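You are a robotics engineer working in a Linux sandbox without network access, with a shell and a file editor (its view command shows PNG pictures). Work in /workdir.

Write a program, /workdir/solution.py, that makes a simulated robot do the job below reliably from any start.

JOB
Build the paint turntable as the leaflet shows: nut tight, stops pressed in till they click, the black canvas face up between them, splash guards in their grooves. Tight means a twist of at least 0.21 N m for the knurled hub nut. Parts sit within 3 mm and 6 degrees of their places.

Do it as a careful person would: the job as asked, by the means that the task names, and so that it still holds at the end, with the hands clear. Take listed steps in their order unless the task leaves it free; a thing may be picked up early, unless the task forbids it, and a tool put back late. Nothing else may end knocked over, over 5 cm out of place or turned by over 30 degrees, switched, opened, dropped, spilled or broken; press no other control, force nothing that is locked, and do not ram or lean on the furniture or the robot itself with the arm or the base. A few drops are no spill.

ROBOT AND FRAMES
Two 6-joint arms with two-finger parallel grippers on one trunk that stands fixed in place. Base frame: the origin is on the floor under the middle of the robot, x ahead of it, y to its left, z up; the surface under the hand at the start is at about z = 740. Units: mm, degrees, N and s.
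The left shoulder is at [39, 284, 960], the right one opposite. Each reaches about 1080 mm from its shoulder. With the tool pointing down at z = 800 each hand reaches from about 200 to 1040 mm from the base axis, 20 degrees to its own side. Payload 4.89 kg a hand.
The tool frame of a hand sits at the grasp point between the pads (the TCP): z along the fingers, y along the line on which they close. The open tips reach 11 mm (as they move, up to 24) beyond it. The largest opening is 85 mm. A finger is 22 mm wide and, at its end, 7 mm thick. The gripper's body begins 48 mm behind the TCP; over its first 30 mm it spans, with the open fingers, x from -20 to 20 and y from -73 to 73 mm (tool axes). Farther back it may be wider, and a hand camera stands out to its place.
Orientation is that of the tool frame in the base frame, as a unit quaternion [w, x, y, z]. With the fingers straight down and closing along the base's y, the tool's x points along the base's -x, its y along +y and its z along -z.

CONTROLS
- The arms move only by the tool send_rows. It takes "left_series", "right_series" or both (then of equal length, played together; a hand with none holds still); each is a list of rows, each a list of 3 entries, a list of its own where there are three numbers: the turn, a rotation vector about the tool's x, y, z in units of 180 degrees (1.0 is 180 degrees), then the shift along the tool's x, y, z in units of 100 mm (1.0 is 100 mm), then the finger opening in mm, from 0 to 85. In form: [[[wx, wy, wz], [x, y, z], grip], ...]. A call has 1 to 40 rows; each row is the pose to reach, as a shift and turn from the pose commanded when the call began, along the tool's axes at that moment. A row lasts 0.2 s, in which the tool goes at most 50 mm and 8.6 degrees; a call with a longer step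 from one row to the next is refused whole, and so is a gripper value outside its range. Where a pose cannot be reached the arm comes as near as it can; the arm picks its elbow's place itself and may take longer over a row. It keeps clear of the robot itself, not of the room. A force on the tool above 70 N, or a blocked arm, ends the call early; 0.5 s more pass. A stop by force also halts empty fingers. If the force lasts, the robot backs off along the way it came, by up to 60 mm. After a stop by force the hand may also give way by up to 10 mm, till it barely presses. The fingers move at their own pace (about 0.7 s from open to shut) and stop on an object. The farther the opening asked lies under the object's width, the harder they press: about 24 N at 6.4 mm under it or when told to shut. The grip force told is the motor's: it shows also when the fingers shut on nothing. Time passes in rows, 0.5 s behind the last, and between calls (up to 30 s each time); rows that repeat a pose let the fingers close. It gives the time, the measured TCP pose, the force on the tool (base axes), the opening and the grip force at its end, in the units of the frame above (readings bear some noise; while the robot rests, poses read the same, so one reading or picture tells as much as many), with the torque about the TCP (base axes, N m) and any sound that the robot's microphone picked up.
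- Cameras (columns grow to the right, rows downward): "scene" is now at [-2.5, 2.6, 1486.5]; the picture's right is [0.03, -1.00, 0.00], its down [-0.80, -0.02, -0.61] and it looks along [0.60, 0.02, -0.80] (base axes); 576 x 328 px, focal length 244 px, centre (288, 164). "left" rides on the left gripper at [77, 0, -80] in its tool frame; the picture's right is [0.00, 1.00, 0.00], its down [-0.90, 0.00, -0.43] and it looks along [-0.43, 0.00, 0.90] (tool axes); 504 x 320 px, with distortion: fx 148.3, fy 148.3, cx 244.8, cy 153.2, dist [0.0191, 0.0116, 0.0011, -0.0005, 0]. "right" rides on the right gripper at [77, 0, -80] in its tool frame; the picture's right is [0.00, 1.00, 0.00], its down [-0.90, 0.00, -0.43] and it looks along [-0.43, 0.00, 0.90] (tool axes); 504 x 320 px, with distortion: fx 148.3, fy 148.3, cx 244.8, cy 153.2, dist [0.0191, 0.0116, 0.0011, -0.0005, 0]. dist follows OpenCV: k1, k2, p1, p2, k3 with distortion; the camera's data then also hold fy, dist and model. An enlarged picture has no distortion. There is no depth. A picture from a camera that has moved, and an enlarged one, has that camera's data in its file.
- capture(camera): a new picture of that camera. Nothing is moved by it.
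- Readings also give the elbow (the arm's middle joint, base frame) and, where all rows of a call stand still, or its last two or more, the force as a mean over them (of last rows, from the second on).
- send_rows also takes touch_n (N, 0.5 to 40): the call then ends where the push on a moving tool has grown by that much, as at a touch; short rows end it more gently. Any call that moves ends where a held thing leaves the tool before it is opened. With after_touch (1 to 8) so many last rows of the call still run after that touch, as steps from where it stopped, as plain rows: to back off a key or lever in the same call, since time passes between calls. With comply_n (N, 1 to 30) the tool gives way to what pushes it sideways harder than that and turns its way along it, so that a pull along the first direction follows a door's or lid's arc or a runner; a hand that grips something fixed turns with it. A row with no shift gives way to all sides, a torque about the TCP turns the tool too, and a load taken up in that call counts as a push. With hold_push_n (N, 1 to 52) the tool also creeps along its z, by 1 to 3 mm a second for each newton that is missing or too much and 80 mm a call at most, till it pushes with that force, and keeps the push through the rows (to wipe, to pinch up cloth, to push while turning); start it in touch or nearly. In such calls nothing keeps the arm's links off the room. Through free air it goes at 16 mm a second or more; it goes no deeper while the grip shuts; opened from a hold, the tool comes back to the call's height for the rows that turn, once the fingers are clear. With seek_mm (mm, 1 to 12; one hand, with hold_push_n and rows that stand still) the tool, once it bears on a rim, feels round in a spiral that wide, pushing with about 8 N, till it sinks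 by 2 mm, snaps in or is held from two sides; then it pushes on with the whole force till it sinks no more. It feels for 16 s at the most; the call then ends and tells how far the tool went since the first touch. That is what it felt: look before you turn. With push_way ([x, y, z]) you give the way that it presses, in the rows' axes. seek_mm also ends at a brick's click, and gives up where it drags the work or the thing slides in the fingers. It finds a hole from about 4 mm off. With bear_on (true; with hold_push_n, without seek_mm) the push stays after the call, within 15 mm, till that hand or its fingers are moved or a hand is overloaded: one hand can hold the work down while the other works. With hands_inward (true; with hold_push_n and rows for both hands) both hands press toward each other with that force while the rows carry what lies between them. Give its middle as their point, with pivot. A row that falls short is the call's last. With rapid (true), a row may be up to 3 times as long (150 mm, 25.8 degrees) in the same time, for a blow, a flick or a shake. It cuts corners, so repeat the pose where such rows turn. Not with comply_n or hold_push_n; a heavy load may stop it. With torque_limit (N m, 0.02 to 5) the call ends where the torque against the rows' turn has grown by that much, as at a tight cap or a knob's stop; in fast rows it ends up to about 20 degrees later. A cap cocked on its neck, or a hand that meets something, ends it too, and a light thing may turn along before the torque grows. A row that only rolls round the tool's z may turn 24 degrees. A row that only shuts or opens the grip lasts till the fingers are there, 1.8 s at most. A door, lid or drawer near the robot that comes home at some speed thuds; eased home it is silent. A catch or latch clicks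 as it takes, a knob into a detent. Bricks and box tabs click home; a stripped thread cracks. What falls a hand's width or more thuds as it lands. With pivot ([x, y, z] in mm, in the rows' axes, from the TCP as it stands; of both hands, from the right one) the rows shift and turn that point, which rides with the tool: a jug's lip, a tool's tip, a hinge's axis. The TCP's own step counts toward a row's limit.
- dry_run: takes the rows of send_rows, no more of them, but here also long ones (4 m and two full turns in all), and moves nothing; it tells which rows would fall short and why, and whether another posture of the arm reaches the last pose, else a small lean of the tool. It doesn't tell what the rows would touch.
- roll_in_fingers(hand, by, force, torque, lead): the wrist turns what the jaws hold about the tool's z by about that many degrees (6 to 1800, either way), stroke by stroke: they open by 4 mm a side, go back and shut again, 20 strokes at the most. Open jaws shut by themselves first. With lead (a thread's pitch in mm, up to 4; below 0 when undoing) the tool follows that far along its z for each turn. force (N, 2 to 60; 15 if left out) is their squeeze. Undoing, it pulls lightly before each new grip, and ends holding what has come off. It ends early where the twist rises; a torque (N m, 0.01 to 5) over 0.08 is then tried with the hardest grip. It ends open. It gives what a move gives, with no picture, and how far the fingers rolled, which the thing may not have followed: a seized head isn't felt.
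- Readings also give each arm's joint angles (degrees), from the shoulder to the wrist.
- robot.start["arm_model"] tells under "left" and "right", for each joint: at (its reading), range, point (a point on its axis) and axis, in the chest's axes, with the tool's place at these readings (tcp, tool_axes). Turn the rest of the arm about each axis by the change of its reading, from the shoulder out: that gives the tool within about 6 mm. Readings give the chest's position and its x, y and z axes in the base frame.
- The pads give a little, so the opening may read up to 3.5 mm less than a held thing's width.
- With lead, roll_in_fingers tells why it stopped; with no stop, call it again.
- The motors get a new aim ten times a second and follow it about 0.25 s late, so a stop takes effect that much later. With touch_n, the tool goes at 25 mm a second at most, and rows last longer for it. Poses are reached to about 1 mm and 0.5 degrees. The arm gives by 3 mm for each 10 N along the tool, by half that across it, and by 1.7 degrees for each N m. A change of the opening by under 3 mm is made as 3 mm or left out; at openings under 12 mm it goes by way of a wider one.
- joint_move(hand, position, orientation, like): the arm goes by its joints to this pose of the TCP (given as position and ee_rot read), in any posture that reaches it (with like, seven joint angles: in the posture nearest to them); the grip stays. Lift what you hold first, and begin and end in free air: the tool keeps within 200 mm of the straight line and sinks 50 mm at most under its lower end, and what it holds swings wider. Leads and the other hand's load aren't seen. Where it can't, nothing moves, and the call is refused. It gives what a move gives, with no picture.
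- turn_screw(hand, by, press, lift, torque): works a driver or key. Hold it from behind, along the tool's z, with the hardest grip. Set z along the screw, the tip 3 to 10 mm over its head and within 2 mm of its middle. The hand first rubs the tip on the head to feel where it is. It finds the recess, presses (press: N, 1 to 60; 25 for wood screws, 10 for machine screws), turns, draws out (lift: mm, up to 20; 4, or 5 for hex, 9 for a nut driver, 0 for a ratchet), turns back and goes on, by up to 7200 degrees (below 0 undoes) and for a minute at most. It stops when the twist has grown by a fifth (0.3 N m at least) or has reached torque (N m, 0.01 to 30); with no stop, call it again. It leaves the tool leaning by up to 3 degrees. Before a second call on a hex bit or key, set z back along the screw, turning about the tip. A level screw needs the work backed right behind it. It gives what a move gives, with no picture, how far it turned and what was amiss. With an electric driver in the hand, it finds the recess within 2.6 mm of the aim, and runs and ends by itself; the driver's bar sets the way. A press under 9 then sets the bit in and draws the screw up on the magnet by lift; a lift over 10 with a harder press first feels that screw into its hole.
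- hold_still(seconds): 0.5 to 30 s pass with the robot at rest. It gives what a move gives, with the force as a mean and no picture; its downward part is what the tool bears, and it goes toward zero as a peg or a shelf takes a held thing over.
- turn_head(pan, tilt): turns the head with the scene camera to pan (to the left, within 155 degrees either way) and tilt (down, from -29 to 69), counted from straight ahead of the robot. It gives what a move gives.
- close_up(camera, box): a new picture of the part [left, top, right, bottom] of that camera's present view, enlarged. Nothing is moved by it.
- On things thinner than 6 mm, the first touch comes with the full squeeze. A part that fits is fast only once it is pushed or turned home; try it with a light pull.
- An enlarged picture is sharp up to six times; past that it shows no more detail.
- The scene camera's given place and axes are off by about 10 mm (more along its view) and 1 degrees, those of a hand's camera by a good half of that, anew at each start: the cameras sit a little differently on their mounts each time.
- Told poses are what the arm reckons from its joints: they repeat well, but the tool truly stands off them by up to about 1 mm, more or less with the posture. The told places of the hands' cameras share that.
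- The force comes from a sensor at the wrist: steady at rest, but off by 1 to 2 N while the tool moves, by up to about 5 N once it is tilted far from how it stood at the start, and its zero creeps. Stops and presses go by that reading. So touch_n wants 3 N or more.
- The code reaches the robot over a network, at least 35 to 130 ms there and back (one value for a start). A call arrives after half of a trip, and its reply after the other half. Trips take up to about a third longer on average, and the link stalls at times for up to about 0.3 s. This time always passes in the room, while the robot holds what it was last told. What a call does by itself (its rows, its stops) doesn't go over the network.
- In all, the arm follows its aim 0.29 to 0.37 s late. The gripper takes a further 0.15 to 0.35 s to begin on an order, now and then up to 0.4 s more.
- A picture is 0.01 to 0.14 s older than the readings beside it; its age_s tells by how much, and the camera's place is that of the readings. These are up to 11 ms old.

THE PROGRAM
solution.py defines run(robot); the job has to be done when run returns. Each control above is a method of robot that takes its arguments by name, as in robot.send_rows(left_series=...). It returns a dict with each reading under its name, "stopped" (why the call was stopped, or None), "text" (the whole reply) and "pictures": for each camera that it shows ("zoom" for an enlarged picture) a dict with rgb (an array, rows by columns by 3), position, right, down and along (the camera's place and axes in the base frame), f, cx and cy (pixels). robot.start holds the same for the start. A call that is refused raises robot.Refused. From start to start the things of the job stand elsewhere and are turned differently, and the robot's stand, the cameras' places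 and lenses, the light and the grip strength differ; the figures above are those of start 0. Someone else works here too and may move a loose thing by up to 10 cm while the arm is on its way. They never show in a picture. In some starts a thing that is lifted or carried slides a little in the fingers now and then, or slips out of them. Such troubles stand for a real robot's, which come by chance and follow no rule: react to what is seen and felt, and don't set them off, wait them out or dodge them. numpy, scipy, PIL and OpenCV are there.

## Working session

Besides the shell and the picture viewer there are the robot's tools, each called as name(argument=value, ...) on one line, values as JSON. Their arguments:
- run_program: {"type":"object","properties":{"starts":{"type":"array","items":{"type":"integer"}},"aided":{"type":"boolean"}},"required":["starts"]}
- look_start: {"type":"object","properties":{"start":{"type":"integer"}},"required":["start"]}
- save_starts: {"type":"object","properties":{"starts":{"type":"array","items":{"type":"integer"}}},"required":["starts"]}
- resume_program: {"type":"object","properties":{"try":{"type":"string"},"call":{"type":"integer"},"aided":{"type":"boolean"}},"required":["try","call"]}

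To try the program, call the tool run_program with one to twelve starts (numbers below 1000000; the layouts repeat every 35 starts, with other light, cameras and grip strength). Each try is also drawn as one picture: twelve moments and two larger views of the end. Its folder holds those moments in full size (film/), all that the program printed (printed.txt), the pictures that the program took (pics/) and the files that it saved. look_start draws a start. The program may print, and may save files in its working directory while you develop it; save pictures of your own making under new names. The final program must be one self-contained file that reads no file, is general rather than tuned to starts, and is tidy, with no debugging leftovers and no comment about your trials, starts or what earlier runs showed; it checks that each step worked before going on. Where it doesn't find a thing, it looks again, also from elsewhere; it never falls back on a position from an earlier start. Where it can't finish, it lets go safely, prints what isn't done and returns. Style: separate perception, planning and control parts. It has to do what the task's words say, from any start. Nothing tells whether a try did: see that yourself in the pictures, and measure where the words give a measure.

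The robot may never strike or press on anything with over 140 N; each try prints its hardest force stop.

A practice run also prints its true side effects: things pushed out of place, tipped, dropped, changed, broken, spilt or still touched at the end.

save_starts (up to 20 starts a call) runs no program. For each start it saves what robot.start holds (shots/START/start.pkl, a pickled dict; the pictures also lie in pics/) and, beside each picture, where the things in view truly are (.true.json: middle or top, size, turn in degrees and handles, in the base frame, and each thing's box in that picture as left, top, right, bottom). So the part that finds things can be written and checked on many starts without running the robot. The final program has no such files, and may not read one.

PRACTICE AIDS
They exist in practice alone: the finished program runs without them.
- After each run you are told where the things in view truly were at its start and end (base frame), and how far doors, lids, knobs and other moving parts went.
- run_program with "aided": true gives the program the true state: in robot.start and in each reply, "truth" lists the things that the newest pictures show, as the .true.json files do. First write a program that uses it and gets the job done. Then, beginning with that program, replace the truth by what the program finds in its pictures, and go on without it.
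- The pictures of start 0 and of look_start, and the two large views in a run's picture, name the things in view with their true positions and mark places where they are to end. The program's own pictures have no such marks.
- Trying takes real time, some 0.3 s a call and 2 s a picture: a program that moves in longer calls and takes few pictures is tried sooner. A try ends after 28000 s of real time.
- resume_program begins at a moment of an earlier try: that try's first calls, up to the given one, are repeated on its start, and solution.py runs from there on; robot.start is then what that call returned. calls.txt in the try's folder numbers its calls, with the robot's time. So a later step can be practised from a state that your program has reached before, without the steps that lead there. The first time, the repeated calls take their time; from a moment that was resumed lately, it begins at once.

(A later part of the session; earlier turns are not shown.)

```bash
cd /workdir && cat src/g_control.py
```

```text
# ======================================================================================
# Control: the hands
# ======================================================================================

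GIVE = 0.3  # how far an arm yields along its tool for each newton


class Slipped(Setback):
    """The held thing has left the fingers."""


class Link:
    """The robot's calls and its latest readings."""

    def __init__(self, robot):
        self.robot, self.readings = robot, dict(robot.start)

    def call(self, name, **arguments):
        try:
            reply = getattr(self.robot, name)(**arguments)
        except self.robot.Refused as refusal:
            raise Setback(f"{name} was refused: {refusal}") from refusal
        self.readings.update(reply)
        return reply

    def enlarge(self, camera, lens, place, points, margin):
        """A picture from a camera at a place, enlarged to show some points with a margin in mm round them."""
        q = place.inv()(points)
        depth, size = np.maximum(q[:, 2:], 30), vec(*lens["rgb"].shape[1::-1])
        pixels = vec(lens["cx"], lens["cy"]) + lens["f"] * q[:, :2] / depth
        pad = 1.25 * margin * lens["f"] / depth
        low, high = np.clip((pixels - pad).min(axis=0), 0, size), np.clip((pixels + pad).max(axis=0), 0, size)
        half = size / 2 * np.clip(((high - low) / size).max(), 1 / 6, 0.9)
        middle = np.clip((low + high) / 2, half + 0.01, size - half - 0.01)
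        return self.call("close_up", camera=camera, box=[*map(float, middle - half), *map(float, middle + half)])[
            "pictures"]["zoom"]


def paced(path, step, turn):
    """Poses along path(t) for t up to 1, eased in and out, at most step and turn apart."""
    fine = np.linspace(0, 1, 25)
    poses = [path(t) for t in fine]
    length = np.cumsum([0, *(1e-6 + (a.gap(b) / vec(step, turn)).max() for a, b in zip(poses, poses[1:]))])
    u = np.linspace(0, 1, 1 + math.ceil(1.5 * length[-1]))[1:]
    return [path(t) for t in np.interp((3 - 2 * u) * u * u * length[-1], length, fine)]


class Hand:
    """One arm with its gripper and camera. load is the thing it holds, hold that thing's pose in the tool frame."""

    def __init__(self, link, side):
        self.link, self.side, self.lens = link, side, link.readings["pictures"][side]
        self.grip, self.mount, self.brightness = 85.0, Pose(), None
        self.load = self.hold = self.empty_below = None

    def reading(self, name):
        return self.link.readings[f"{self.side}_{name}"]

    @property
    def pose(self):
        w, x, y, z = self.reading("ee_rot")
        return Pose(self.reading("position"), Rotation.from_quat([x, y, z, w]).as_matrix())

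    @property
    def joints(self):
        read = np.delete(self.reading("joint angles"), 2)
        solved = solve_joints(self.side, self.pose, near_roll=read[5])
        return solved if solved is not None and np.abs(solved - read).max() < 8 else read

    @property
    def width(self):
        return float(np.clip(self.reading("gripper_width"), 0, 85))

    def balls(self):
        """Balls in the tool frame that cover the gripper, as it is and as it is told to be, and its load."""
        if self.load:
            return hand_balls(round(self.width), self.load.shape, self.hold)
        return np.vstack([gripper_balls(opening) for opening in {round(self.width), round(self.grip)}])

    def rows(self, poses):
        here = self.pose.inv()
        return [[(rotvec_of(d.R) / 180).tolist(), (d.p / 100).tolist(), float(self.grip)]
                for d in (here @ pose for pose in poses)]

    def play(self, poses, **options):
        """Moves through the poses, a row each. Tells whether a touch that was asked for ended the move."""
        while poses:
            here = self.pose
            count = next((k for k, pose in enumerate(poses[:40]) if here.gap(pose)[1] > 165), 40)
            if np.any(here.gap(poses[0]) > vec(49, 8.4)):
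                poses, count = paced(lambda t: here.toward(poses[0], t), 20, 4) + poses[1:], 1
            stopped = self.link.call("send_rows", **{f"{self.side}_series": self.rows(poses[:count])}, **options)["stopped"]
            poses = poses[count:]
            if self.load:
                self.load.pose = self.pose @ self.hold
            if self.load and ("left the tool" in (stopped or "") or self.width < self.empty_below):
                self.load = None
                raise Slipped(f"what the {self.side} hand held slipped out")
            if stopped and "as much as was asked" in stopped:
                return True
            if stopped:
                raise Setback(stopped)
        return False

    def legs(self, poses, step, turn):
        ends = [self.pose, *poses]
        return [p for a, b in zip(ends, poses) for p in paced(functools.partial(a.toward, b), step, turn)]

    def go(self, *poses, step=30.0, turn=6.0):
        """Moves in straight lines."""
        self.play(self.legs(poses, step, turn))

    def sweep(self, stations, step, turn):
        """Moves by way of some joint angles."""
        poses = []
        for a, b in zip([self.joints, *stations], stations):
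            poses += paced(lambda t: tool_pose(self.side, a + t * (b - a)), step, turn)
        self.play(poses)

    def settle(self, pose, within_mm=0.55, within_degrees=0.35):
        """Moves to a pose nearby and corrects what the arm fell short of it."""
        for _ in range(3):
            if np.all(self.pose.gap(pose) < vec(within_mm, within_degrees)):
                return
            self.go(pose)
        if np.any(self.pose.gap(pose) > vec(3, 2)):
            raise Setback(f"the {self.side} hand does not get to {pose.p.round()}")

    def feel(self, pose, force, step=4.0):
        """Moves toward a pose till something pushes back; gives the way that was left, 0 without a touch."""
        here = self.pose
        count = 1 + int(max(here.gap(pose) / vec(step, 4.0)))
        touched = self.play([here.toward(pose, (k + 1) / count) for k in range(count)], touch_n=force)
        return max(0.0, (pose.p - self.pose.p) @ unit(pose.p - here.p)) if touched else 0.0

    def thread_down(self, tool, heights, enough):
        """Sinks through some heights over a tool pose, going on from wherever a lead-in pushes the hand.

        Tells whether it got down to the height that is enough.
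        """
        floor, height = tool.p[2], math.inf
        for _ in range(8):
            rest = [tool.at_height(floor + h) for h in heights if h < height - 0.5]
            touched = self.play(rest, touch_n=3.5)
            tool, last, height = self.pose, height, self.pose.p[2] - floor
            if not touched or height < enough or height > last - 0.6:
                break
        return height < enough

    def jaws(self, opening):
        self.grip = opening
        self.play([self.pose])

    def seize(self, thing, grasp):
        """Shuts the fingers on a thing; tells whether they hold it."""
        short = (thing.pose @ grasp.tool).inv()(self.pose.p) * vec(1, 0, 1)
        self.jaws(grasp.shut)
        if abs(self.width - grasp.width) < (grasp.width - grasp.shut) / 2 and self.reading("grasp_force") > 5:
            self.load, self.hold = thing, grasp.lifted.inv().shifted(-short)
            self.empty_below, thing.parent = (grasp.width + grasp.shut) / 2, None
        return bool(self.load)

    def let_go(self, opening):
        self.load = None
        self.jaws(opening)

    def screw(self, travel, pitch, twist):
        """Turns what lies between the fingers down its thread; tells whether the twist was reached near its end."""
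        turned, expected = 0.0, 360 * travel / pitch
        for _ in range(12):
            reply = self.link.call("roll_in_fingers", hand=self.side, by=float(np.clip(expected + 240 - turned, 360, 1800)),
                                   force=15, torque=twist, lead=pitch)
            self.grip, turned = self.width, turned + reply["fingers rolled"]
            if "torque asked" in (reply["stopped"] or "") and turned > expected - 480:
                return True
            if turned > expected + 1080:
                break
        return False

    def blockers(self):
        return [s.placed(self.pose) for s in gripper_blockers(self.width)]

    def look(self, points, margin):
        picture = self.link.enlarge(self.side, self.lens, self.pose @ HAND_CAMERA @ self.mount, points, margin)
        return View(picture, self.mount, self.blockers(), self.brightness)


class Rig:
    """Both hands, moving among the things on the bench."""

    def __init__(self, robot):
        self.link, self.bench = Link(robot), Bench()
        self.hands = {side: Hand(self.link, side) for side in OTHER}

    def other(self, hand):
        return self.hands[OTHER[hand.side]]

    def space(self, hand, without=(), other_at=None):
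        """The room of a hand, with the other one where it is or, if given, at another pose."""
        other = self.other(hand)
        q = other.joints if other_at is None else solve_joints(other.side, other_at)
        return Space(hand.side, self.bench.obstacles([hand.load, *without]), arm_balls(other.side, q, round(other.width)))

    def space_alone(self, hand, without=()):
        return self.space(hand, without, PARKED[OTHER[hand.side]])

    def travel(self, hand, goal):
        if np.all(hand.pose.gap(goal) < vec(2, 1)):
            return
        upside = hand.hold.R[:, 2] if hand.load else None
        stations = self.space(hand).route(hand.joints, goal, hand.balls(), upside)
        hand.sweep(stations, *((28, 4) if hand.load and hand.load.shape is CANVAS else (44, 7.8)))
        hand.settle(goal, 2.5, 1.2)

    def park(self, hand):
        self.travel(hand, PARKED[hand.side])

    def give_room(self, hand):
        """Parks the other hand."""
        self.park(self.other(hand))

    def move_to_see(self, hand, tools, points, without=()):
        """Moves to the best of some tool poses for a view of the points."""
        carried = [s.placed(hand.hold) for s in hand.load.shape.solids] if hand.load else []
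        space = self.space(hand)
        space.solid_list = self.bench.solids([hand.load, *without]) + self.other(hand).blockers()
        self.travel(hand, space.viewpoint(tools, points, hand.balls(), hand.width if hand.load else hand.grip, carried))

    def play_both(self, poses):
        """Moves both hands together through their poses."""
        reply = self.link.call("send_rows", **{f"{side}_series": self.hands[side].rows(poses[side]) for side in poses})
        if reply["stopped"]:
            raise Setback(reply["stopped"])
        return reply

    def press_both(self, tools, push):
        """From above, lowers both hands past their tool poses till each pushes so hard; counts the clicks heard."""
        def move(depths):
            return self.play_both({side: [tool.raised(-d) for d in depths] for side, tool in tools.items()})

        move([-15, -8, -4, -4, -4])
        zero = {side: hand.reading("force")[2] for side, hand in self.hands.items()}
        clicks = move([*np.arange(-3, 6.1, 1.0), 6, 6])["text"].count("snap")
        for _ in range(3):
            lacking = {side: push - hand.reading("force")[2] + zero[side] for side, hand in self.hands.items()}
            if max(lacking.values()) < 3:
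                break
            deeper = {side: [hand.pose.raised(-GIVE * lacking[side] * t) for t in (0.3, 0.6, 1, 1, 1)]
                      for side, hand in self.hands.items()}
            clicks += self.play_both(deeper)["text"].count("snap")
        move([-4, -10, -20, -35, -35])
        return clicks
```

```bash
cd /workdir && cat src/h_look.py src/i_carry.py
```

```text
# ======================================================================================
# Perception with the moving cameras
# ======================================================================================

# how many there are of each part, and how high over the table each stands in its holder
STOCK = {GUARD: (4, 6), CANVAS: (1, 40), ORANGE_BAR: (1, 0), GREEN_BAR: (1, 0), HUB: (1, 0), STOP: (4, 14),
         WASHER: (2, 18), BEARING: (1, 0), NUT: (1, 0)}
FOUND, CONFIRMED = 0.6, 0.48
SPINDLE_TIP, STUD_TIP = ring(5, SPINDLE_TOP)[::4, :3], ring(5, STUD_TOP)[::4, :3]
LUG_MARKS = np.vstack([STUD_TIP, ring(24, 30.5)[::7, :3]])
NOTCH_MARKS = outline(rectangle(22, 12), BAR_HEIGHT, 11.0)[:, :3]


class Missing(Exception):
    """Something that the job needs cannot be found or done."""


def best(fits):
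    return max(fits, key=lambda fit: fit.merit, default=None)


class Lookout:
    """Finds the things, and keeps what the bench knows of them true."""

    def __init__(self, rig):
        self.rig, self.bench, self.link = rig, rig.bench, rig.link

    def look(self, hand, points, margin):
        view = hand.look(points, margin)
        view.blockers += self.rig.other(hand).blockers()
        return view

    def overview(self):
        """Finds the base, and the leaflet that faces it, roughly with the head's camera."""
        rough = vec(FREE, FREE, 15, 1.5, 1.5, FREE)
        for pan, tilt in ((-8, 48), (-28, 48), (12, 48), (-8, 36), (-8, 60)):
            self.link.call("turn_head", pan=pan, tilt=tilt)
            lens = self.link.call("capture", camera="scene")["pictures"]["scene"]
            camera = View(lens).camera
            middle = camera.p + camera.R[:, 2] * (TABLE_Z - camera.p[2]) / camera.R[2, 2]
            view = View(self.link.enlarge("scene", lens, camera, middle[None] + 60 * EZ, 270))
            base = best(search(view, BASE, upright(*middle), 420, 45, 3, rough))
            if base and base.merit > FOUND and base.shown > 0.7:
                self.bench.base = Thing(BASE, base.pose.levelled().at_height(TABLE_Z))
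                leaflet = best(search(view, LEAFLET, upright(*base.pose.p).shifted(-260 * EY), 200, 15, 4, rough,
                                      self.bench.solids()))
                if leaflet and leaflet.merit > 0.8 and leaflet.shown > 0.7:
                    self.bench.leaflet = Thing(LEAFLET, leaflet.pose.levelled().at_height(TABLE_Z))
                    return
        raise Missing("the base or the leaflet is not to be seen")

    def calibrate(self, hand):
        """Learns how the hand's camera sits on its mount, from views of the bare base from afar and from near."""
        base = self.bench.base
        self.rig.give_room(hand)
        hand.grip = 85.0
        for _ in range(4):
            try:
                far = [self.view_base(hand, yaw, aside) for yaw, aside in ((0, 95), (-90, -95))]
                hand.mount, pose, agreement = mount_error(far, base.pose)
                base.pose = pose.levelled().at_height(TABLE_Z)
                near = [self.view_spindle(hand, yaw) for yaw in (-110, -20, 70)]
                mount, pose, agreement = mount_error(far + near, base.pose)
                if agreement > 0.7:
                    hand.mount, base.pose = mount, pose.levelled().at_height(TABLE_Z)
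                    return
            except Setback as setback:
                print(f"calibrating again: {setback}")
            hand.mount = Pose()
        raise Missing(f"the {hand.side} camera's views of the base do not agree")

    def view_base(self, hand, yaw, aside):
        base = self.bench.base
        for margin, reach in ((15, 45), (110, 140), (15, 45), (110, 140), (15, 45)):
            corners = base.pose(np.array([(*c, POST_TOP + 1) for c in rectangle(125, 125)]))
            if margin < 50:
                self.rig.move_to_see(hand, poses_facing(base.pose.p + aside * heading(yaw + 90), 350, yaw)[:12], corners)
            view = self.look(hand, corners, margin)
            fit = best(f for dz in range(-28, 29, 8) for f in search(view, BASE, base.pose.raised(dz), reach,
                                                                     reach / 5, 1, UNSURE))
            if fit and fit.merit > FOUND:
                base.pose = fit.pose.levelled().at_height(TABLE_Z)
                if margin < 50:
                    hand.brightness = view.brightness
                    return fit.matches[0]
        raise Setback("the base is not where it was seen")

    def view_spindle(self, hand, yaw):
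        base = self.bench.base
        self.rig.travel(hand, tool_down(base.pose.p + 10 * heading(yaw) + 125 * EZ, yaw))
        view = self.look(hand, base.pose(SPINDLE_TIP), 12)
        fit = refine([view], BASE, base.pose, vec(5, 5, 0.5, 0.01, 0.01, 0.01))
        if fit.support < 0.7:
            raise Setback("the spindle is not where it was seen")
        return fit.matches[0]

    def measure_leaflet(self, hand):
        leaflet = self.bench.leaflet
        board = leaflet.pose(LEAFLET.edges[::6, :3])
        for distance, turn in ((470, 0), (520, 20), (520, -20)):
            tools = poses_facing(board.mean(axis=0), distance, leaflet.pose.yaw - 90 + turn, 48)
            self.rig.move_to_see(hand, tools[:12], board + 5 * leaflet.pose.R[:, 1])
            fit = best(search(self.look(hand, board, 35), LEAFLET, leaflet.pose, 60, 6, 3, vec(FREE, FREE, 2, 0.7, 0.7, FREE),
                              self.bench.base.solids()))
            if fit and fit.merit > FOUND:
                leaflet.pose = fit.pose.levelled().at_height(TABLE_Z)
                return
        raise Missing("the leaflet is not where the head's camera saw it")

    def view_table(self, hand, point, yaw, half_size=(150, 200), without=()):
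        """A view of the table round a point, if the hand can get to one."""
        try:
            self.rig.move_to_see(hand, poses_facing(point, 350, yaw), point[None] + 130 * EZ, without)
        except NoWay:
            return
        yield self.look(hand, point + np.array([(*c, 40) for c in rectangle(*half_size)]), 0), point

    def bench_views(self, hand):
        """Views of the table, one after the other: before and behind the base first, then all round it."""
        spots = [(-295, -100), (300, -40), (-160, 80), (-295, -250), (0, 150), (300, 130), (300, -200), (0, -100)]
        for yaw, (x, y) in itertools.product((0, -60), spots):
            yield from self.view_table(hand, self.bench.base.pose.p + vec(x, y, 0), yaw)

    def sightings(self, view, shape, near, floor, reach, but=None):
        """Fits that could be a thing of this shape which is not yet known, or is the one thing left out."""
        others = self.bench.solids([but])
        fits = search(view, shape, upright(*near[:2], floor), reach, count=3 + STOCK[shape][0], others=others)
        return [fit for fit in fits if fit.merit > FOUND and self.in_sight(fit, shape, but) > 0.55]

    def in_sight(self, fit, shape, but=None):
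        return fit.matches[0].view.shows(fit.pose(shape.spots), self.bench.solids([but])).mean()

    def is_vacant(self, shape, pose, but=None):
        known = [s for t in (self.bench.base, self.bench.leaflet, *self.bench.things) if t is not but for s in t.solids()]
        inner = np.vstack([shape.spots, shape.core]) - 0.8 * EZ
        return Solids(known).distances(pose(inner)).min() > -0.5

    def take_stock(self, hand):
        """Finds all parts of the kit, looking from more and more places till none is missing."""
        def missing():
            return [shape for shape, (count, _) in STOCK.items() if len(self.bench.all(shape)) < count]

        def views():
            for number, view in enumerate(self.bench_views(hand)):
                yield view
                for shape in missing() if number % 4 == 2 else ():
                    for fellow in self.bench.all(shape)[:1]:
                        yield from self.view_table(hand, fellow.pose.at_height(TABLE_Z).p, -8 * number)

        seen = []
        for number, (view, point) in enumerate(views()):
            seen += [(fit, shape) for shape in missing()
                     for fit in self.sightings(view, shape, point, TABLE_Z + STOCK[shape][1], 340)]
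            if number >= 2:
                for fit, shape in sorted(seen, key=lambda s: -s[0].merit * self.in_sight(*s)):
                    pose = fit.pose.levelled().at_height(TABLE_Z + STOCK[shape][1])
                    if shape in missing() and self.is_vacant(shape, pose) and self.in_sight(fit, shape) > 0.4:
                        self.bench.things.append(Thing(shape, pose))
                if not missing():
                    self.bench.add_holders()
                    return
        raise Missing("not found: " + ", ".join(shape.name for shape in missing()))

    def look_at(self, hand, points, margin):
        """A view of those of the points that the hand itself does not hide."""
        plain = unhidden((hand.pose @ HAND_CAMERA).p, points, hand.blockers())
        return self.look(hand, points[plain] if plain.sum() > 3 else points, margin)

    def sight(self, hand, thing, marks=None, reach=10.0, turn=8.0):
        """The pose of a level thing near where it is believed to be, from where the hand is; None if it is not there."""
        shape, others = thing.shape, self.bench.solids([thing])
        view = self.look_at(hand, thing.pose(shape.outline if marks is None else marks), reach)
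        spread = np.r_[RESTING[:5], turn]
        fit = refine([view], shape, thing.pose, spread, others)
        if fit.merit < 0.7:
            fit = best([fit, *search(view, shape, thing.pose, reach, turn, 2, spread, others)])
        is_seen = fit.merit > CONFIRMED or (marks is not None and fit.support > 0.75)
        return fit.pose.levelled().at_height(thing.pose.p[2]) if is_seen else None

    def update(self, hand, thing, marks=None, reach=10.0, turn=8.0):
        """Corrects the place of a thing and of what it bears; tells whether it was seen."""
        pose = self.sight(hand, thing, marks, reach, turn)
        if pose:
            self.bench.move(thing, pose)
        return bool(pose)

    def sights_from_above(self, hand, thing, distance, reach=10.0, turn=8.0):
        """The poses in which a thing is seen from one side after the other."""
        points = thing.pose(thing.shape.outline)
        for yaw in (0, -70, 70):
            tools = poses_facing(points.mean(axis=0), distance, yaw * MIRROR[hand.side][1])
            self.rig.move_to_see(hand, tools, thing.pose(thing.shape.spots) + EZ, [thing])
            yield from filter(None, [self.sight(hand, thing, None, reach, turn)])

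    def update_cross(self, hand):
        """Finds how the cross stands, which turns freely on the spindle."""
        (hub,), (orange,), (green,), (canvas,) = map(self.bench.all, (HUB, ORANGE_BAR, GREEN_BAR, CANVAS))
        guide = canvas if canvas.parent else green
        for _ in range(2):
            for pose in self.sights_from_above(hand, guide, 235, 10, 30):
                self.bench.move(hub, pose @ guide.pose.inv() @ hub.pose)
                if guide is green and self.update(hand, orange):
                    self.bench.move(green, pose)
                return
            self.find_base(hand)
        raise Missing("the cross is not to be seen")

    def confirm(self, hand, thing):
        """Tells whether a thing is seen to lie where it was set down, and notes how."""
        looks = itertools.chain([self.sight(hand, thing)], self.sights_from_above(hand, thing, 150 + thing.shape.radius))
        for pose in filter(None, looks):
            if np.all(pose.gap(thing.pose) < vec(3.0, 6.0)):
                self.bench.move(thing, pose)
                return True
        return False

    def find_base(self, hand):
        """Looks for the base from above, after it was not where it had been."""
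        base = self.bench.base
        for yaw in (0, -90, 60):
            corners = base.pose(np.array([(*c, POST_TOP + 1) for c in rectangle(125, 125)]))
            self.rig.move_to_see(hand, poses_facing(base.pose.p, 365, yaw), corners)
            others = self.bench.solids([base, *(t for t in self.bench.things if t.rides_on(base))])
            fit = best(search(self.look(hand, corners, 100), BASE, base.pose, 140, 45, 3, RESTING, others))
            if fit and fit.support > CONFIRMED:
                self.bench.move(base, fit.pose.levelled().at_height(TABLE_Z))
                return
        raise Missing("the base is gone")

    def find_again(self, hand, thing):
        """Looks for a part round its last place, then all over the bench."""
        last, base = thing.pose.p.copy(), self.bench.base
        thing.parent, hand.grip = None, 85.0

        def views():
            for yaw in (0, -90, 90):
                yield from self.view_table(hand, vec(*last[:2], TABLE_Z), yaw, (140, 150), [thing])
            yield from self.bench_views(hand)

        floors = {TABLE_Z, TABLE_Z + PLATE_TOP, TABLE_Z + STOCK[thing.shape][1]}
        for view, point in views():
            fits = []
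            for floor in floors:
                for fit in self.sightings(view, thing.shape, point, floor, 280, thing):
                    on_base = np.abs(base.pose.inv()(fit.pose.p)[:2]).max() < 134
                    if on_base == (floor == TABLE_Z + PLATE_TOP) and self.is_vacant(thing.shape, fit.pose, thing):
                        fits.append((fit.merit, floor, fit.pose))
            if fits:
                _, floor, pose = max(fits, key=lambda f: f[0])
                thing.pose = pose.levelled().at_height(floor)
                return
        raise Missing(f"the {thing.shape.name} is gone or lies so that it cannot be taken")

    def measure_load(self, hand):
        """Measures how the held thing sits in the fingers.

        One view tells its depth poorly, so that is taken from the grasp unless the thing is seen to have slid.
        """
        thing, tool = hand.load, hand.pose
        view = self.look_at(hand, thing.pose(thing.shape.outline), 8)
        spin = 3.0 if thing.shape is HUB else 0.5
        fit = refine([view], thing.shape, thing.pose, vec(4, 2, 0.05, 0.2, 0.3 + thing.shape.radius / 60, spin), (), 2.0, tool.R)
        if fit.merit < 0.65 or fit.pose.gap(thing.pose)[0] > 2.0:
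            guesses = (thing.pose.turned(tilt * tool.R[:, 1], tool(20 * EZ)).shifted(tool.R @ vec(x, 0, z))
                       for tilt in (0, 6, -6, 14, -14) for x in (0, 3, -3) for z in (0, 3, 7))
            fit = best([fit, *(refine([view], thing.shape, guess, vec(4, 1, 2, 0.3, 4, spin), (), 2.5, tool.R)
                               for guess in guesses)])
        if fit.merit < CONFIRMED:
            raise Setback(f"the {thing.shape.name} does not sit in the fingers as it should")
        thing.pose, hand.hold = fit.pose, tool.inv() @ fit.pose

    def watch_load(self, hand):
        """Measures with the other hand's camera how a flat thing, held level by its faces, sits in the fingers."""
        thing = hand.load
        pose = next(self.sights_from_above(self.rig.other(hand), thing, 235, 25, 30), None)
        if not pose:
            raise Setback(f"the {thing.shape.name} does not sit in the fingers as it should")
        thing.pose, hand.hold = pose, hand.pose.inv() @ pose
# ======================================================================================
# Control: taking things and setting them on their seats
# ======================================================================================

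# offsets tried when a thing does not go in: along its x and y, and about its z
NUDGES = [vec(0, 0, 0), vec(0, 0, 0), vec(0, 1, 0), vec(0, -1, 0), vec(1, 0, 0), vec(-1, 0, 0), vec(0, 0, 1),
          vec(0, 0, -1), vec(0, 0, 0)]
CRAMPED = 4.5


class Lost(Setback):
    """A thing is not where it was believed to be."""


class Carrier:
    """Moves single things, checking each stage."""

    def __init__(self, rig, lookout):
        self.rig, self.lookout, self.bench = rig, lookout, rig.bench

    def spaces(self, thing):
        return [self.rig.space_alone(hand, [thing]) for hand in self.rig.hands.values()]

    def plans(self, thing, seat):
        return grasp_plans(self.spaces(thing), thing, seat)

    def mount(self, thing, seat):
        """Gets a thing onto its seat, beginning anew after a setback."""
        for _ in range(6):
            hand, plan = self.reach_for(thing, seat)
            try:
                self.carry(hand, thing, plan, seat)
            except (Lost, Slipped) as setback:
                print(f"{thing.shape.name}: {setback}")
            if self.is_seated(hand, thing, seat):
                thing.parent = seat.parent
                return
            self.lookout.find_again(hand, thing)
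        raise Missing(f"the {thing.shape.name} cannot be mounted")

    def carry(self, hand, thing, plan, seat):
        """Takes a thing to its seat, or back if it does not go in."""
        origin = Seat(Thing(thing.shape, thing.pose), [Pose()], LIFT_FREE.get(thing.shape, 0.0))
        self.take(hand, thing, plan.grasp)
        try:
            self.set_down(hand, plan.grasp, seat, plan.place)
        except Setback:
            if hand.load:
                self.set_down(hand, plan.grasp, origin, origin.parent.pose)
            raise

    def is_seated(self, hand, thing, seat):
        """Looks whether a thing that left the hand at or over its seat lies on it."""
        last, thing.pose = thing.pose, seat.nearest(thing.pose)
        if np.linalg.norm(flat(last.p - thing.pose.p)) < 12 and self.lookout.confirm(self.witness(hand, thing), thing):
            return True
        thing.pose = last
        return False

    def witness(self, hand, thing):
        """The hand whose camera can see a thing that this hand has hold of."""
        return self.rig.other(hand) if thing.shape is CANVAS else hand

    def reach_for(self, thing, seat):
        """Brings a hand before the thing, by the best plan to which there is a free path."""
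        plans = self.plans(thing, seat)
        for _ in range(3):
            if thing.shape not in (ORANGE_BAR, GREEN_BAR) or any(plan.cost < CRAMPED for plan in plans):
                break
            self.draw_nearer(thing)
            plans = self.plans(thing, seat)
        for plan in plans:
            hand = self.rig.hands[plan.side]
            try:
                self.rig.give_room(hand)
                hand.grip = plan.grasp.wide
                self.rig.travel(hand, thing.pose @ plan.grasp.tool.shifted(plan.grasp.back))
                return hand, plan
            except NoWay:
                continue
        raise Missing(f"no hand can get at the {thing.shape.name}")

    def draw_nearer(self, bar):
        """Draws a bar over the table, with shut fingertips on its end, to where there is more room."""
        for side, tool, way in drag_plans(self.spaces(bar), bar)[:30]:
            hand, in_bar = self.rig.hands[side], bar.pose.inv() @ tool
            try:
                self.rig.give_room(hand)
                hand.grip = 0.0
                self.rig.travel(hand, tool.raised(35))
            except NoWay:
                continue
            if self.lookout.update(hand, bar):
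                tool = bar.pose @ in_bar
                hand.go(tool.raised(35))
                if hand.feel(tool.raised(-4), 3.0, 2.0):
                    pressed = hand.pose.raised(-1.8)
                    hand.go(pressed, pressed.shifted(way), step=8)
                    bar.pose = bar.pose.shifted(way)
                hand.go(hand.pose.raised(35), step=12)
            if not self.lookout.update(hand, bar, reach=30, turn=30):
                self.lookout.find_again(hand, bar)
            return

    def take(self, hand, thing, grasp):
        """From before a thing: looks at it, takes hold of it and lifts it free."""
        if self.witness(hand, thing) is hand and not self.lookout.update(hand, thing, reach=12):
            raise Lost("it is not where it was seen")
        tool, space = thing.pose @ grasp.tool, self.rig.space(hand, [thing])
        before, path = tool.shifted(thing.pose.R @ grasp.back), way_out(space, thing, grasp)
        if not path or space.line_cost([tool, before], gripper_balls(grasp.wide), -2.0) == math.inf:
            raise Setback("there is no room for the fingers")
        hand.settle(before, 1.5, 1.0)
        if hand.feel(tool, 5.0) < 2.0:
            hand.settle(tool, 1.0, 0.6)
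            hand.seize(thing, grasp)
        if not hand.load:
            hand.jaws(grasp.wide)
            hand.go(before, step=12)
            raise Lost("the fingers did not get round it")
        hand.go(*path, step=8 if thing.shape is CANVAS else 14)

    def aim(self, hand, seat, place):
        """Brings the held thing just over its seat, as both are seen now; gives the seat's place."""
        thing = hand.load

        def over_seat(clearance):
            return seat.nearest(place).raised(seat.entry + clearance) @ hand.hold.inv()

        for _ in range(3):
            if seat.marks is None:
                break
            marks = seat.parent.pose(seat.marks)
            self.rig.move_to_see(hand, poses_around(over_seat(22)), marks + 0.5 * EZ)
            if self.lookout.update(hand, seat.parent, seat.marks, turn=seat.turn):
                break
            self.lookout.find_base(hand)
        else:
            raise Setback(f"the {seat.parent.shape.name} is not to be seen")
        self.rig.travel(hand, over_seat(12 if seat.marks is None else 6))
        if self.witness(hand, thing) is hand:
            self.lookout.measure_load(hand)
        else:
            self.lookout.watch_load(hand)
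        return seat.nearest(place)

    def set_down(self, hand, grasp, seat, place):
        """Lowers the held thing onto its seat, lets go and draws back."""
        thing = hand.load
        for nudge in NUDGES:
            place = self.aim(hand, seat, place)
            tool = place @ upright(*nudge[:2], 0, nudge[2] * min(1.5, 50 / thing.shape.radius)) @ hand.hold.inv()
            hand.settle(tool.raised(seat.entry + 3))
            if self.lower(hand, tool, grasp, seat):
                hand.let_go(grasp.release)
                thing.pose = place
                hand.go(hand.pose.shifted(place.R @ grasp.back), step=14)
                return
            hand.go(tool.raised(seat.entry + 12), step=12)
        raise Setback(f"the {thing.shape.name} does not go onto its seat")

    def lower(self, hand, tool, grasp, seat):
        """Lowers the held thing from over its seat, slowly where it enters and where it lands; tells whether it got there."""
        if hand.load.shape is STOP and seat.marks is not None:
            return hand.feel(tool.raised(0.5), 4.0, 1.5) < 3 and self.is_level(hand, seat)
        heights, end = [seat.entry + 1.5], grasp.drop or -2.5
        while heights[-1] > end:
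            heights.append(max(end, heights[-1] - (4.5 if 8 < heights[-1] < seat.entry - 7 else 1.5)))
        return hand.thread_down(tool, heights, grasp.drop + 3)

    def is_level(self, hand, seat):
        """Tells whether the parent still lies as it did: a peg that misses its hole tips the cross without a force."""
        pose = self.lookout.sight(hand, seat.parent, seat.marks, turn=seat.turn)
        return bool(pose) and np.linalg.norm(pose(seat.marks) - seat.parent.pose(seat.marks), axis=1).mean() < 1.5
```

```bash
cd /workdir && cat src/j_job.py fake.py ed.py dev.py
```

```text
# ======================================================================================
# The job, step by step as the leaflet shows it
# ======================================================================================

NUT_TWIST, STOP_PUSHES = 0.3, (27.0, 38.0)


class Job:
    def __init__(self, robot):
        self.rig = Rig(robot)
        self.bench, self.lookout = self.rig.bench, Lookout(self.rig)
        self.carrier = Carrier(self.rig, self.lookout)
        self.left, self.right = self.rig.hands["left"], self.rig.hands["right"]
        self.clicks = collections.Counter()

    def steps(self):
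        return [("find the kit", self.survey), ("lay the first washer on the base", self.first_washer),
                ("put on the thrust bearing", self.bearing), ("put on the hub", self.hub),
                ("lay in the orange arm", self.orange_arm), ("lay the green arm across it", self.green_arm),
                ("lay on the second washer", self.second_washer), ("put on the nut", self.nut),
                ("tighten the nut", self.tighten_nut), ("put in the stops", self.stops),
                ("press the stops home", self.press_stops), ("lay in the canvas", self.canvas),
                ("square the cross to the base", self.square_cross), ("put in the splash guards", self.guards)]

    def the(self, shape):
        return self.bench.all(shape)[0]

    def loose(self, shape):
        """One of this kind that is not mounted yet."""
        return min((t for t in self.bench.all(shape) if not t.parent), key=lambda t: t.pose.p[1] - t.pose.p[0])

    def mounted(self, shape):
        return sum(thing.parent is not None for thing in self.bench.all(shape))

    def bars(self):
        return [self.the(ORANGE_BAR), self.the(GREEN_BAR)]

    def survey(self):
        for hand in (self.right, self.left):
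            hand.go(hand.pose.at_height(max(PARKED[hand.side].p[2], hand.pose.p[2])))
            hand.sweep([solve_joints(hand.side, PARKED[hand.side])], 44, 7.8)
        self.lookout.overview()
        self.lookout.calibrate(self.left)
        self.lookout.measure_leaflet(self.left)
        self.lookout.calibrate(self.right)
        self.rig.give_room(self.left)
        self.lookout.take_stock(self.left)

    def on_spindle(self, shape, poses):
        entry = SPINDLE_TOP - poses[0].p[2]
        self.carrier.mount(self.loose(shape), Seat(self.bench.base, poses, entry, SPINDLE_TIP, 0.3))

    def on_stud(self, shape, parent, poses, marks, turn):
        entry = self.the(HUB).pose.p[2] + STUD_TOP - (parent.pose @ poses[0]).p[2]
        self.carrier.mount(self.loose(shape), Seat(parent, poses, entry, marks, turn))

    def first_washer(self):
        self.on_spindle(WASHER, turns_at(0, PLATE_TOP))

    def bearing(self):
        self.on_spindle(BEARING, turns_at(0, PLATE_TOP + WASHER.height))

    def hub(self):
        self.on_spindle(HUB, turns_at(0, PLATE_TOP + WASHER.height + BEARING.height, QUARTERS))

    def orange_arm(self):
        self.on_stud(ORANGE_BAR, self.the(HUB), turns_at(0, HUB_DECK, QUARTERS), LUG_MARKS, 8)

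    def green_arm(self):
        self.on_stud(GREEN_BAR, self.the(ORANGE_BAR), turns_at(0, 0, (90, 270)), NOTCH_MARKS, 8)

    def second_washer(self):
        self.on_stud(WASHER, self.the(HUB), turns_at(0, HUB_DECK + BAR_HEIGHT), STUD_TIP, 0.3)

    def nut(self):
        self.on_stud(NUT, self.the(HUB), turns_at(0, STUD_TOP - 8), STUD_TIP, 0.3)

    def straddle_bar(self, hand, options, opening):
        """Puts the fingers on either side of a bar's end, at the first of some tool poses to which there is a way."""
        self.rig.give_room(hand)
        hand.grip = opening
        for tool in options:
            try:
                self.rig.travel(hand, tool.raised(40))
            except NoWay:
                continue
            if hand.feel(tool, 4.0, 3.0) > 3:
                hand.go(tool.raised(40))
                raise Setback("the fingers did not get round the cross arm")
            return tool
        raise Setback("there is no way to the cross arm")

    def tighten_nut(self):
        """The left hand keeps the cross from turning while the right one runs the nut down."""
        nut, holder, turner = self.the(NUT), self.left, self.right
        tight = self.the(HUB).pose.p[2] + HUB_DECK + BAR_HEIGHT + WASHER.height
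        self.rig.give_room(holder)
        self.lookout.update_cross(holder)
        over_nut = tips_at(nut.pose(3.5 * EZ), tool_down(EZ), 46)
        space = self.rig.space(holder, other_at=over_nut)
        holds = [straddle(end, 85, lean, 32) for end in bar_ends(self.bars()) for lean in (45, 55, 35)]
        self.straddle_bar(holder, cheapest(holds, lambda t: space.line_cost([t, t.raised(40)], gripper_balls(32))), 32)
        turner.grip = 46.0
        self.rig.travel(turner, over_nut.raised(40))
        if not self.lookout.update(turner, nut):
            raise Setback("the nut is not to be seen")
        over_nut = tips_at(nut.pose(3.5 * EZ), tool_down(EZ), 46)
        turner.settle(over_nut.raised(40))
        is_tight = turner.feel(over_nut, 5.0) < 2 and turner.screw(nut.pose.p[2] - tight, NUT_PITCH, NUT_TWIST)
        turner.go(turner.pose.raised(40), over_nut.raised(40))
        if is_tight:
            nut.pose = nut.pose.at_height(tight)
            is_tight = self.lookout.confirm(turner, nut)
        self.rig.park(turner)
        holder.go(holder.pose.raised(40))
        if not is_tight:
            raise Setback("the nut did not come tight")

    def stops(self):
        self.rig.give_room(self.left)
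        self.lookout.update_cross(self.left)
        for bar, x in list(itertools.product(self.bars(), (STOP_CIRCLE, -STOP_CIRCLE)))[self.mounted(STOP):]:
            seat = Seat(bar, turns_at(x, BAR_HEIGHT + 1), 9, ring(10, BAR_HEIGHT, x)[::4, :3], 1.0)
            self.carrier.mount(self.loose(STOP), seat)

    def cross_turned(self, angle, plan):
        """What a planner gives if the cross were turned by an angle."""
        hub = self.the(HUB)
        pose = hub.pose
        self.bench.move(hub, pose.turned(angle * EZ))
        result = plan()
        self.bench.move(hub, pose)
        return result

    def turn_cross(self, angle, tolerance):
        """Turns the cross by one of its ends."""
        hand, hub = self.left, self.the(HUB)
        goal = hub.pose.yaw + angle
        for _ in range(4):
            angle = wrap(goal - hub.pose.yaw)
            if abs(angle) < tolerance:
                return
            rotor = [t for t in self.bench.things if t.rides_on(hub)]
            space, sweep = self.rig.space_alone(hand, rotor), angle + math.copysign(1.2, angle)

            def arc(tool, count):
                return [tool.turned(a * EZ, hub.pose.p) for a in np.linspace(0, sweep, count)]

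            ends = cheapest([straddle(end, 94, 0, 36) for end in bar_ends(self.bars())],
                            lambda tool: space.line_cost(arc(tool, 4), gripper_balls(36)))
            tool = self.straddle_bar(hand, ends, 36)
            hand.jaws(28)
            hand.play(paced(lambda t: tool.turned(t * sweep * EZ, hub.pose.p), 6, 3))
            hand.jaws(36)
            hand.go(hand.pose.raised(45), step=12)
            self.bench.move(hub, hub.pose.turned(angle * EZ))
            self.lookout.update_cross(hand)
        raise Setback("the cross does not stay as it is turned")

    def press_stops(self):
        """Presses opposite stops together, one with each hand, so that the cross does not tip."""
        for bar in self.bars():
            pair = [stop for stop in self.bench.all(STOP) if stop.parent is bar]

            def plan():
                spaces = [self.rig.space_alone(hand) for hand in (self.left, self.right)]
                return pressing_poses(spaces, [stop.pose(STOP.height * EZ) for stop in pair])

            if plan()[1] is None:
                self.turn_cross(min((45, -45), key=lambda angle: self.cross_turned(angle, plan)[0]), 6)
            tools = plan()[1]
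            if tools is None:
                raise Setback("the hands cannot get at two opposite stops")
            for hand in (self.left, self.right):
                hand.grip = 0.0
                self.rig.travel(hand, tools[hand.side].raised(25))
            for push in STOP_PUSHES:
                self.clicks[bar] += self.rig.press_both(tools, push)
                if self.clicks[bar] >= 2:
                    break
            for stop in pair:
                stop.pose = stop.pose.at_height(bar.pose.p[2] + BAR_HEIGHT)
            self.rig.park(self.right)
            self.lookout.update_cross(self.left)
            if self.clicks[bar] < 2 and not all(self.lookout.confirm(self.left, stop) for stop in pair):
                raise Setback("a stop did not go home")

    def canvas(self):
        canvas, hub = self.the(CANVAS), self.the(HUB)
        seat = Seat(hub, turns_at(0, HUB_DECK + BAR_HEIGHT + 10, QUARTERS), 14)
        self.rig.give_room(self.left)
        pose = next(self.lookout.sights_from_above(self.left, canvas, 235, 20), None)
        if pose:
            canvas.pose = pose
        else:
            self.lookout.find_again(self.left, canvas)

        def cost():
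            return min((plan.cost for plan in self.carrier.plans(canvas, seat)), default=math.inf)

        self.turn_cross(min(range(-45, 45, 15), key=lambda angle: self.cross_turned(angle, cost) + abs(angle) / 90), 4)
        self.rig.give_room(self.right)
        self.lookout.update_cross(self.right)
        self.carrier.mount(canvas, seat)

    def square_cross(self):
        self.turn_cross(wrap(self.bench.base.pose.yaw - self.the(CANVAS).pose.yaw, 90), 2.5)

    def guards(self):
        for side in QUARTERS[self.mounted(GUARD):]:
            frame = upright(0, 0, 0, side)
            grooves = frame(np.vstack([ring(4, POST_TOP, GROOVE, y)[::4, :3] for y in (114, -114)]))
            poses = [frame @ pose for pose in turns_at(GROOVE, PLATE_TOP, (90, 270))]
            self.carrier.mount(self.loose(GUARD), Seat(self.bench.base, poses, POST_TOP - PLATE_TOP, grooves, 2.0))

    def perform(self, name, step):
        """Does a step, taking it up again after a setback."""
        for tries_left in (3, 2, 1, 0):
            try:
                return step()
            except Setback as setback:
                if not tries_left or self.left.load or self.right.load:
                    raise
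                print(f"Again: {name}, as {setback}.")

    def withdraw(self):
        """Sets down whatever a hand still holds and takes both hands away."""
        for hand in (self.left, self.right):
            try:
                if hand.load:
                    hand.feel(hand.pose.raised(TABLE_Z - 3 - hand.load.pose.p[2]), 4.0)
                    hand.let_go(min(85.0, hand.width + 12))
                    hand.go(hand.pose.shifted(-50 * hand.pose.R[:, 2]), step=14)
                if self.bench.leaflet:
                    self.rig.park(hand)
            except Setback as setback:
                print(f"The {hand.side} hand stays where it is: {setback}.")


def run(robot):
    job = Job(robot)
    steps = job.steps()
    try:
        while steps:
            job.perform(*steps[0])
            steps.pop(0)
    except (Missing, Setback) as reason:
        print(f"Stopped, as {reason}. Not done: {'; '.join(name for name, _ in steps)}.")
    job.withdraw()
"""kinematic stand-in: fake.py layouts..."""
exec(open('t7.py').read().split("\nif __name__")[0])
import traceback
class Fake:
    class Refused(Exception): pass
    def __init__(s):
        s.q={k:solve_joints(k,PARKED[k]) for k in OTHER}; s.w={k:85. for k in OTHER}; s.t=0; s.n=0; s.job=None; s.worst=(99,)
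        s.start=dict(s.read(),pictures={k:dict(f=148,cx=245,cy=153,rgb=np.zeros((320,504,3))) for k in OTHER})
    def read(s):
        d=dict(stopped=None,text='snap snap',time_s=s.t)
        for k in OTHER:
            p=tool_pose(k,s.q[k]); x,y,z,w=Rotation.from_matrix(p.R).as_quat()
            d.update({k+'_position':p.p,k+'_ee_rot':[w,x,y,z],k+'_force':[0,0,0],k+'_gripper_width':s.w[k],k+'_grasp_force':24,k+'_joint angles':np.insert(s.q[k],2,0)})
        return d
    def send_rows(s,touch_n=None,**a):
        s.n+=1
        for key,rows in a.items():
            k=key[:-7]; P=tool_pose(k,s.q[k]); last=P; assert 0<len(rows)<=40
            for w,x,g in rows:
                p=P@Pose(np.array(x)*100,rot(np.array(w)*180)); d=last.gap(p); assert d[0]<=50 and d[1]<=8.6,d; last=p
                q=solve_joints(k,p,near_roll=s.q[k][5])
                if q is None or np.any(q<JOINT_LOW-4) or np.any(q>JOINT_HIGH+4) or np.abs(q-s.q[k]).max()>25: print('  JOINTS',k,q,s.q[k]); assert q is not None
                s.q[k]=q
            h=s.job.rig.hands[k]; s.w[k]=max(g,s.w[k]) if h.load else g
        s.t+=.2*len(rows)+.7
        return s.read()
    def roll_in_fingers(s,**a): return dict(s.read(),stopped='torque asked',**{'fingers rolled':2200})
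_seize=Hand.seize
def seize(h,thing,g):
    j=h.jaws
    def jaws(o): j(o); h.link.robot.w[h.side]=g.width; h.link.readings[h.side+'_gripper_width']=g.width
    h.jaws=jaws; r=_seize(h,thing,g); del h.jaws; return r
Hand.seize=seize
Lookout.sight=lambda s,hand,thing,*a,**k: thing.pose
Lookout.measure_load=lambda s,h: None
_feel=Hand.feel
Hand.feel=lambda h,p,f,step=4.: _feel(h,p,f,step) or (1. if f==3. and step==2. else 0.)
def press(r,tools,push): r.play_both({k:[t.raised(d) for d in (15,0,35)] for k,t in tools.items()}); return 2
Rig.press_both=press
def make(s):
    R=Fake(); j=Job(R); R.job=j; b=bench_of(s); j.bench.__dict__.update(b.__dict__); return R,j
if __name__=='__main__':
  for s in [int(a) for a in sys.argv[1:]]:
    R,j=make(s); out=[]; c00=time.process_time()
    for name,f in j.steps()[1:]:
        t0,c0=R.t,time.process_time()
        try: j.perform(name,f)
        except Exception as e: print(s,name,repr(e),'' if isinstance(e,(Setback,Missing)) else traceback.format_exc()); break
        out.append('%.0f+%.0f'%(R.t-t0,time.process_time()-c0))
    j.withdraw(); print(s,' '.join(out),'| total %.0f+%.0f'%(R.t,time.process_time()-c00),flush=True)
def sub(path,*pairs):
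    s=open(path).read()
    for a,b in zip(pairs[::2],pairs[1::2]):
        assert s.count(a)==1,(path,s.count(a),a[:80])
        s=s.replace(a,b)
    open(path,'w').write(s)
def between(path,start,end,new):
    s=open(path).read(); i=s.index(start); j=len(s) if end is None else s.index(end,i)
    open(path,'w').write(s[:i]+new+s[j:])
import glob,json,os,sys,time
exec(''.join(open('src/'+f).read() for f in sorted(os.listdir('src')) if f[0] in 'abcdef'))
np.set_printoptions(precision=2,suppress=True,linewidth=160)
def pic(p):
    d=json.load(open(p[:-4]+'.json')); d['rgb']=cv2.imread(p)[:,:,::-1].copy(); return d
CAM=Pose((77,0,-80),np.c_[[0,1,0],[-.9037,0,-.4282],[-.4282,0,.9037]])
def hand_view(p,w=85,corr=Pose()):
    v=View(pic(p),corr); tool=v.told@CAM.inv(); v.tool=tool; v.blockers=[s.placed(tool) for s in gripper_blockers(w)]; return v
def draw(view,items,scale=2):
    im=cv2.resize((view.rgb[:,:,::-1]*255).astype('u1'),None,fx=scale,fy=scale,interpolation=cv2.INTER_CUBIC)
    for shape,pose,*o in items:
        m=Match(view,shape,pose,o[0] if o else [],1.5)
        for p,off,w in zip(view.project(pose(m.points)),m.offsets,m.weights):
            good=w>.5 and abs(off)<1.2
            cv2.circle(im,tuple(int(round((c+.5)*scale*4-2)) for c in p),4,(0,255,255) if good else (255,0,255),-1,cv2.LINE_AA,2)
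    return im
def sheet(ims,cols,out='v/a.png',scale=1):
    h=max(i.shape[0] for i in ims); w=max(i.shape[1] for i in ims); M=np.zeros((-(-len(ims)//cols)*h,cols*w,3),'u1')
    for k,i in enumerate(ims): M[k//cols*h:k//cols*h+i.shape[0],k%cols*w:k%cols*w+i.shape[1]]=i
    cv2.imwrite(out,cv2.resize(M,None,fx=scale,fy=scale,interpolation=cv2.INTER_AREA))
from truth_list import truth
def T(s,name): return [t for t in truth(s%35) if name in t['name']]
def survey_pics(s): return sorted(glob.glob(f'runs/021_start{s}/pics/*.png'))[-17:]
STARTS=[0,1,5,8,9,12,15,17,45]
def run_state(run,k=1):
    d=json.load(open(f'runs/{run}/state_{k:02d}.json')); return d
def mount_of(run,side,k=1): return Pose(*run_state(run,k)['hands'][side]['mount'])
def log_pics(run):
    """call number -> picture path"""
    calls=[int(l.split()[0]) for l in open(f'runs/{run}/calls.txt') if 'close_up' in l]
    return dict(zip(calls,sorted(glob.glob(f'runs/{run}/pics/*zoom.png'))))
```

```bash
cd /workdir && nproc && cat t7.py | head -40 && sed -i 's/print(s,name,repr(e),.*$/print(s,name,repr(e),traceback.format_exc()[-1500:]); break/' fake.py && timeout 500 python3 fake.py 0
```

```text
2
exec(open('dev.py').read()); exec(''.join(open('src/'+f).read() for f in sorted(os.listdir('src')) if f[0] in 'ghij'))
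LEAF={0:(707,-256,0),1:(710,-256,0),5:(655,-250,1.8),8:(754,-245,-4),9:(702,-250,-1.5),12:(698,-250,.4),15:(735,-250,-2.7),17:(748,-248,0),10:(707,-250,0),3:(676,-247,.8)}
def bench_of(s):
    b=Bench(); t=T(s,'primed')[0]['centre']; ox,oy=t[0]-1025,t[1]-20
    def th(shape,x,y,z,yaw=0): b.things.append(Thing(shape,upright(x,y,z,yaw))); return b.things[-1]
    t=T(s,'turntable base')[0]; b.base=Thing(BASE,upright(*t['centre'][:2],740,wrap(t['yaw'],90)))
    x,y,a=LEAF.get(s,(707,-252,0)); b.leaflet=Thing(LEAFLET,upright(x+ox,y+oy,740,a))
    for y in (71,-1): th(WASHER,891+ox,y+oy,758)
    for x in (496,442,388,334): th(STOP,x+ox,85+oy,754)
    for y in (-103,-138,-173,-208): th(GUARD,410+ox,y+oy,746)
    th(CANVAS,1025+ox,20+oy,780)
    for sh,n in ((BEARING,'bearing'),(HUB,'turntable hub'),(NUT,'nut'),(ORANGE_BAR,'orange'),(GREEN_BAR,'green')):
        t=T(s,n)[0]; th(sh,*t['centre'][:2],740,t['yaw'])
    b.add_holders(); return b
def space(b,side,without=()):
    o='left' if side=='right' else 'right'
    return Space(side,b.obstacles(without),arm_balls(o,solve_joints(o,PARKED[o]),85))
class Car:
  def __init__(s,b): s.b=b
  def plans(s,thing,seat): return grasp_plans([space(s.b,x,[thing]) for x in ('left','right')],thing,seat)
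  def mount(s,thing,seat):
    b=s.b; P=s.plans(thing,seat)
    if not P: print('  !!',thing.shape.name,'NO PLAN',end=''); thing.pose=seat.places()[0]; thing.parent=seat.parent; return
    c,side,g,place=P[0]; sp=space(b,side,[thing]); tool=thing.pose@g.tool; out=way_out(sp,thing,g); body=hand_balls(g.width,thing.shape,g.lifted.inv())
    above=place.raised(seat.entry+12)@g.lifted
    try:
        r0=space(b,sp.side).route(solve_joints(sp.side,PARKED[sp.side]),tool.shifted(thing.pose.R@g.back),hand_balls(g.wide))
        r1=sp.route(sp.joints(out[-1]),above,body,g.lifted.R[2]); n='%d/%d'%(len(r0),len(r1))
    except Setback as e: n='!!'+str(e)
    lean=math.degrees(math.acos(min(1,-tool.R[2,2])))
    if side=='right' or c>4 or n[0]=='!' or out[0].gap(out[1])[0] or lean>1: print(' | %s %s c%.1f l%d %s%s'%(thing.shape.name[:3],sp.side[0],c,lean,n,' slide' if out[0].gap(out[1])[0] else ''),end='')
    if thing.shape is CANVAS: print(' yaw %d->%d cross %d j5 %d %d'%(bearing_of(tool.R[:,2]),bearing_of(above.R[:,2]),wrap(place.yaw,90),sp.joints(tool)[4],sp.joints(above)[4]),end='')
    thing.pose=place; thing.parent=seat.parent
if __name__=='__main__':
  for s in [int(a) for a in sys.argv[1:]] or [0,1,2,3,5,6,7,8,9,10,11,12,13,14,15,16,17,18,19]:
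    b=bench_of(s); print(s,end=''); t0=time.time(); j=Job.__new__(Job); j.bench=b; j.carrier=Car(b)
    for f in (j.first_washer,j.bearing,j.hub,j.orange_arm,j.green_arm,j.second_washer,j.nut): f()
    for bar,x in itertools.product(j.bars(),(82,-82)): j.carrier.mount(j.loose(STOP),Seat(bar,turns_at(x,17),7))
    for bar in j.bars():
        pair=[x for x in b.all(STOP) if x.parent is bar]
Again: lay in the canvas, as no free viewpoint for the right hand.
Again: lay in the canvas, as no free viewpoint for the left hand.
Again: lay in the canvas, as no free viewpoint for the left hand.
0 lay in the canvas NoWay('no free viewpoint for the left hand') Traceback (most recent call last):
  File "/workdir/fake.py", line 47, in <module>
    try: j.perform(name,f)
         ~~~~~~~~~^^^^^^^^
  File "<string>", line 924, in perform
  File "<string>", line 896, in canvas
  File "<string>", line 444, in sights_from_above
  File "<string>", line 227, in move_to_see
  File "<string>", line 896, in viewpoint
NoWay: no free viewpoint for the left hand

0 23+3 22+3 21+2 33+2 25+2 28+3 21+3 27+1 84+9 41+9 | total 349+44
```

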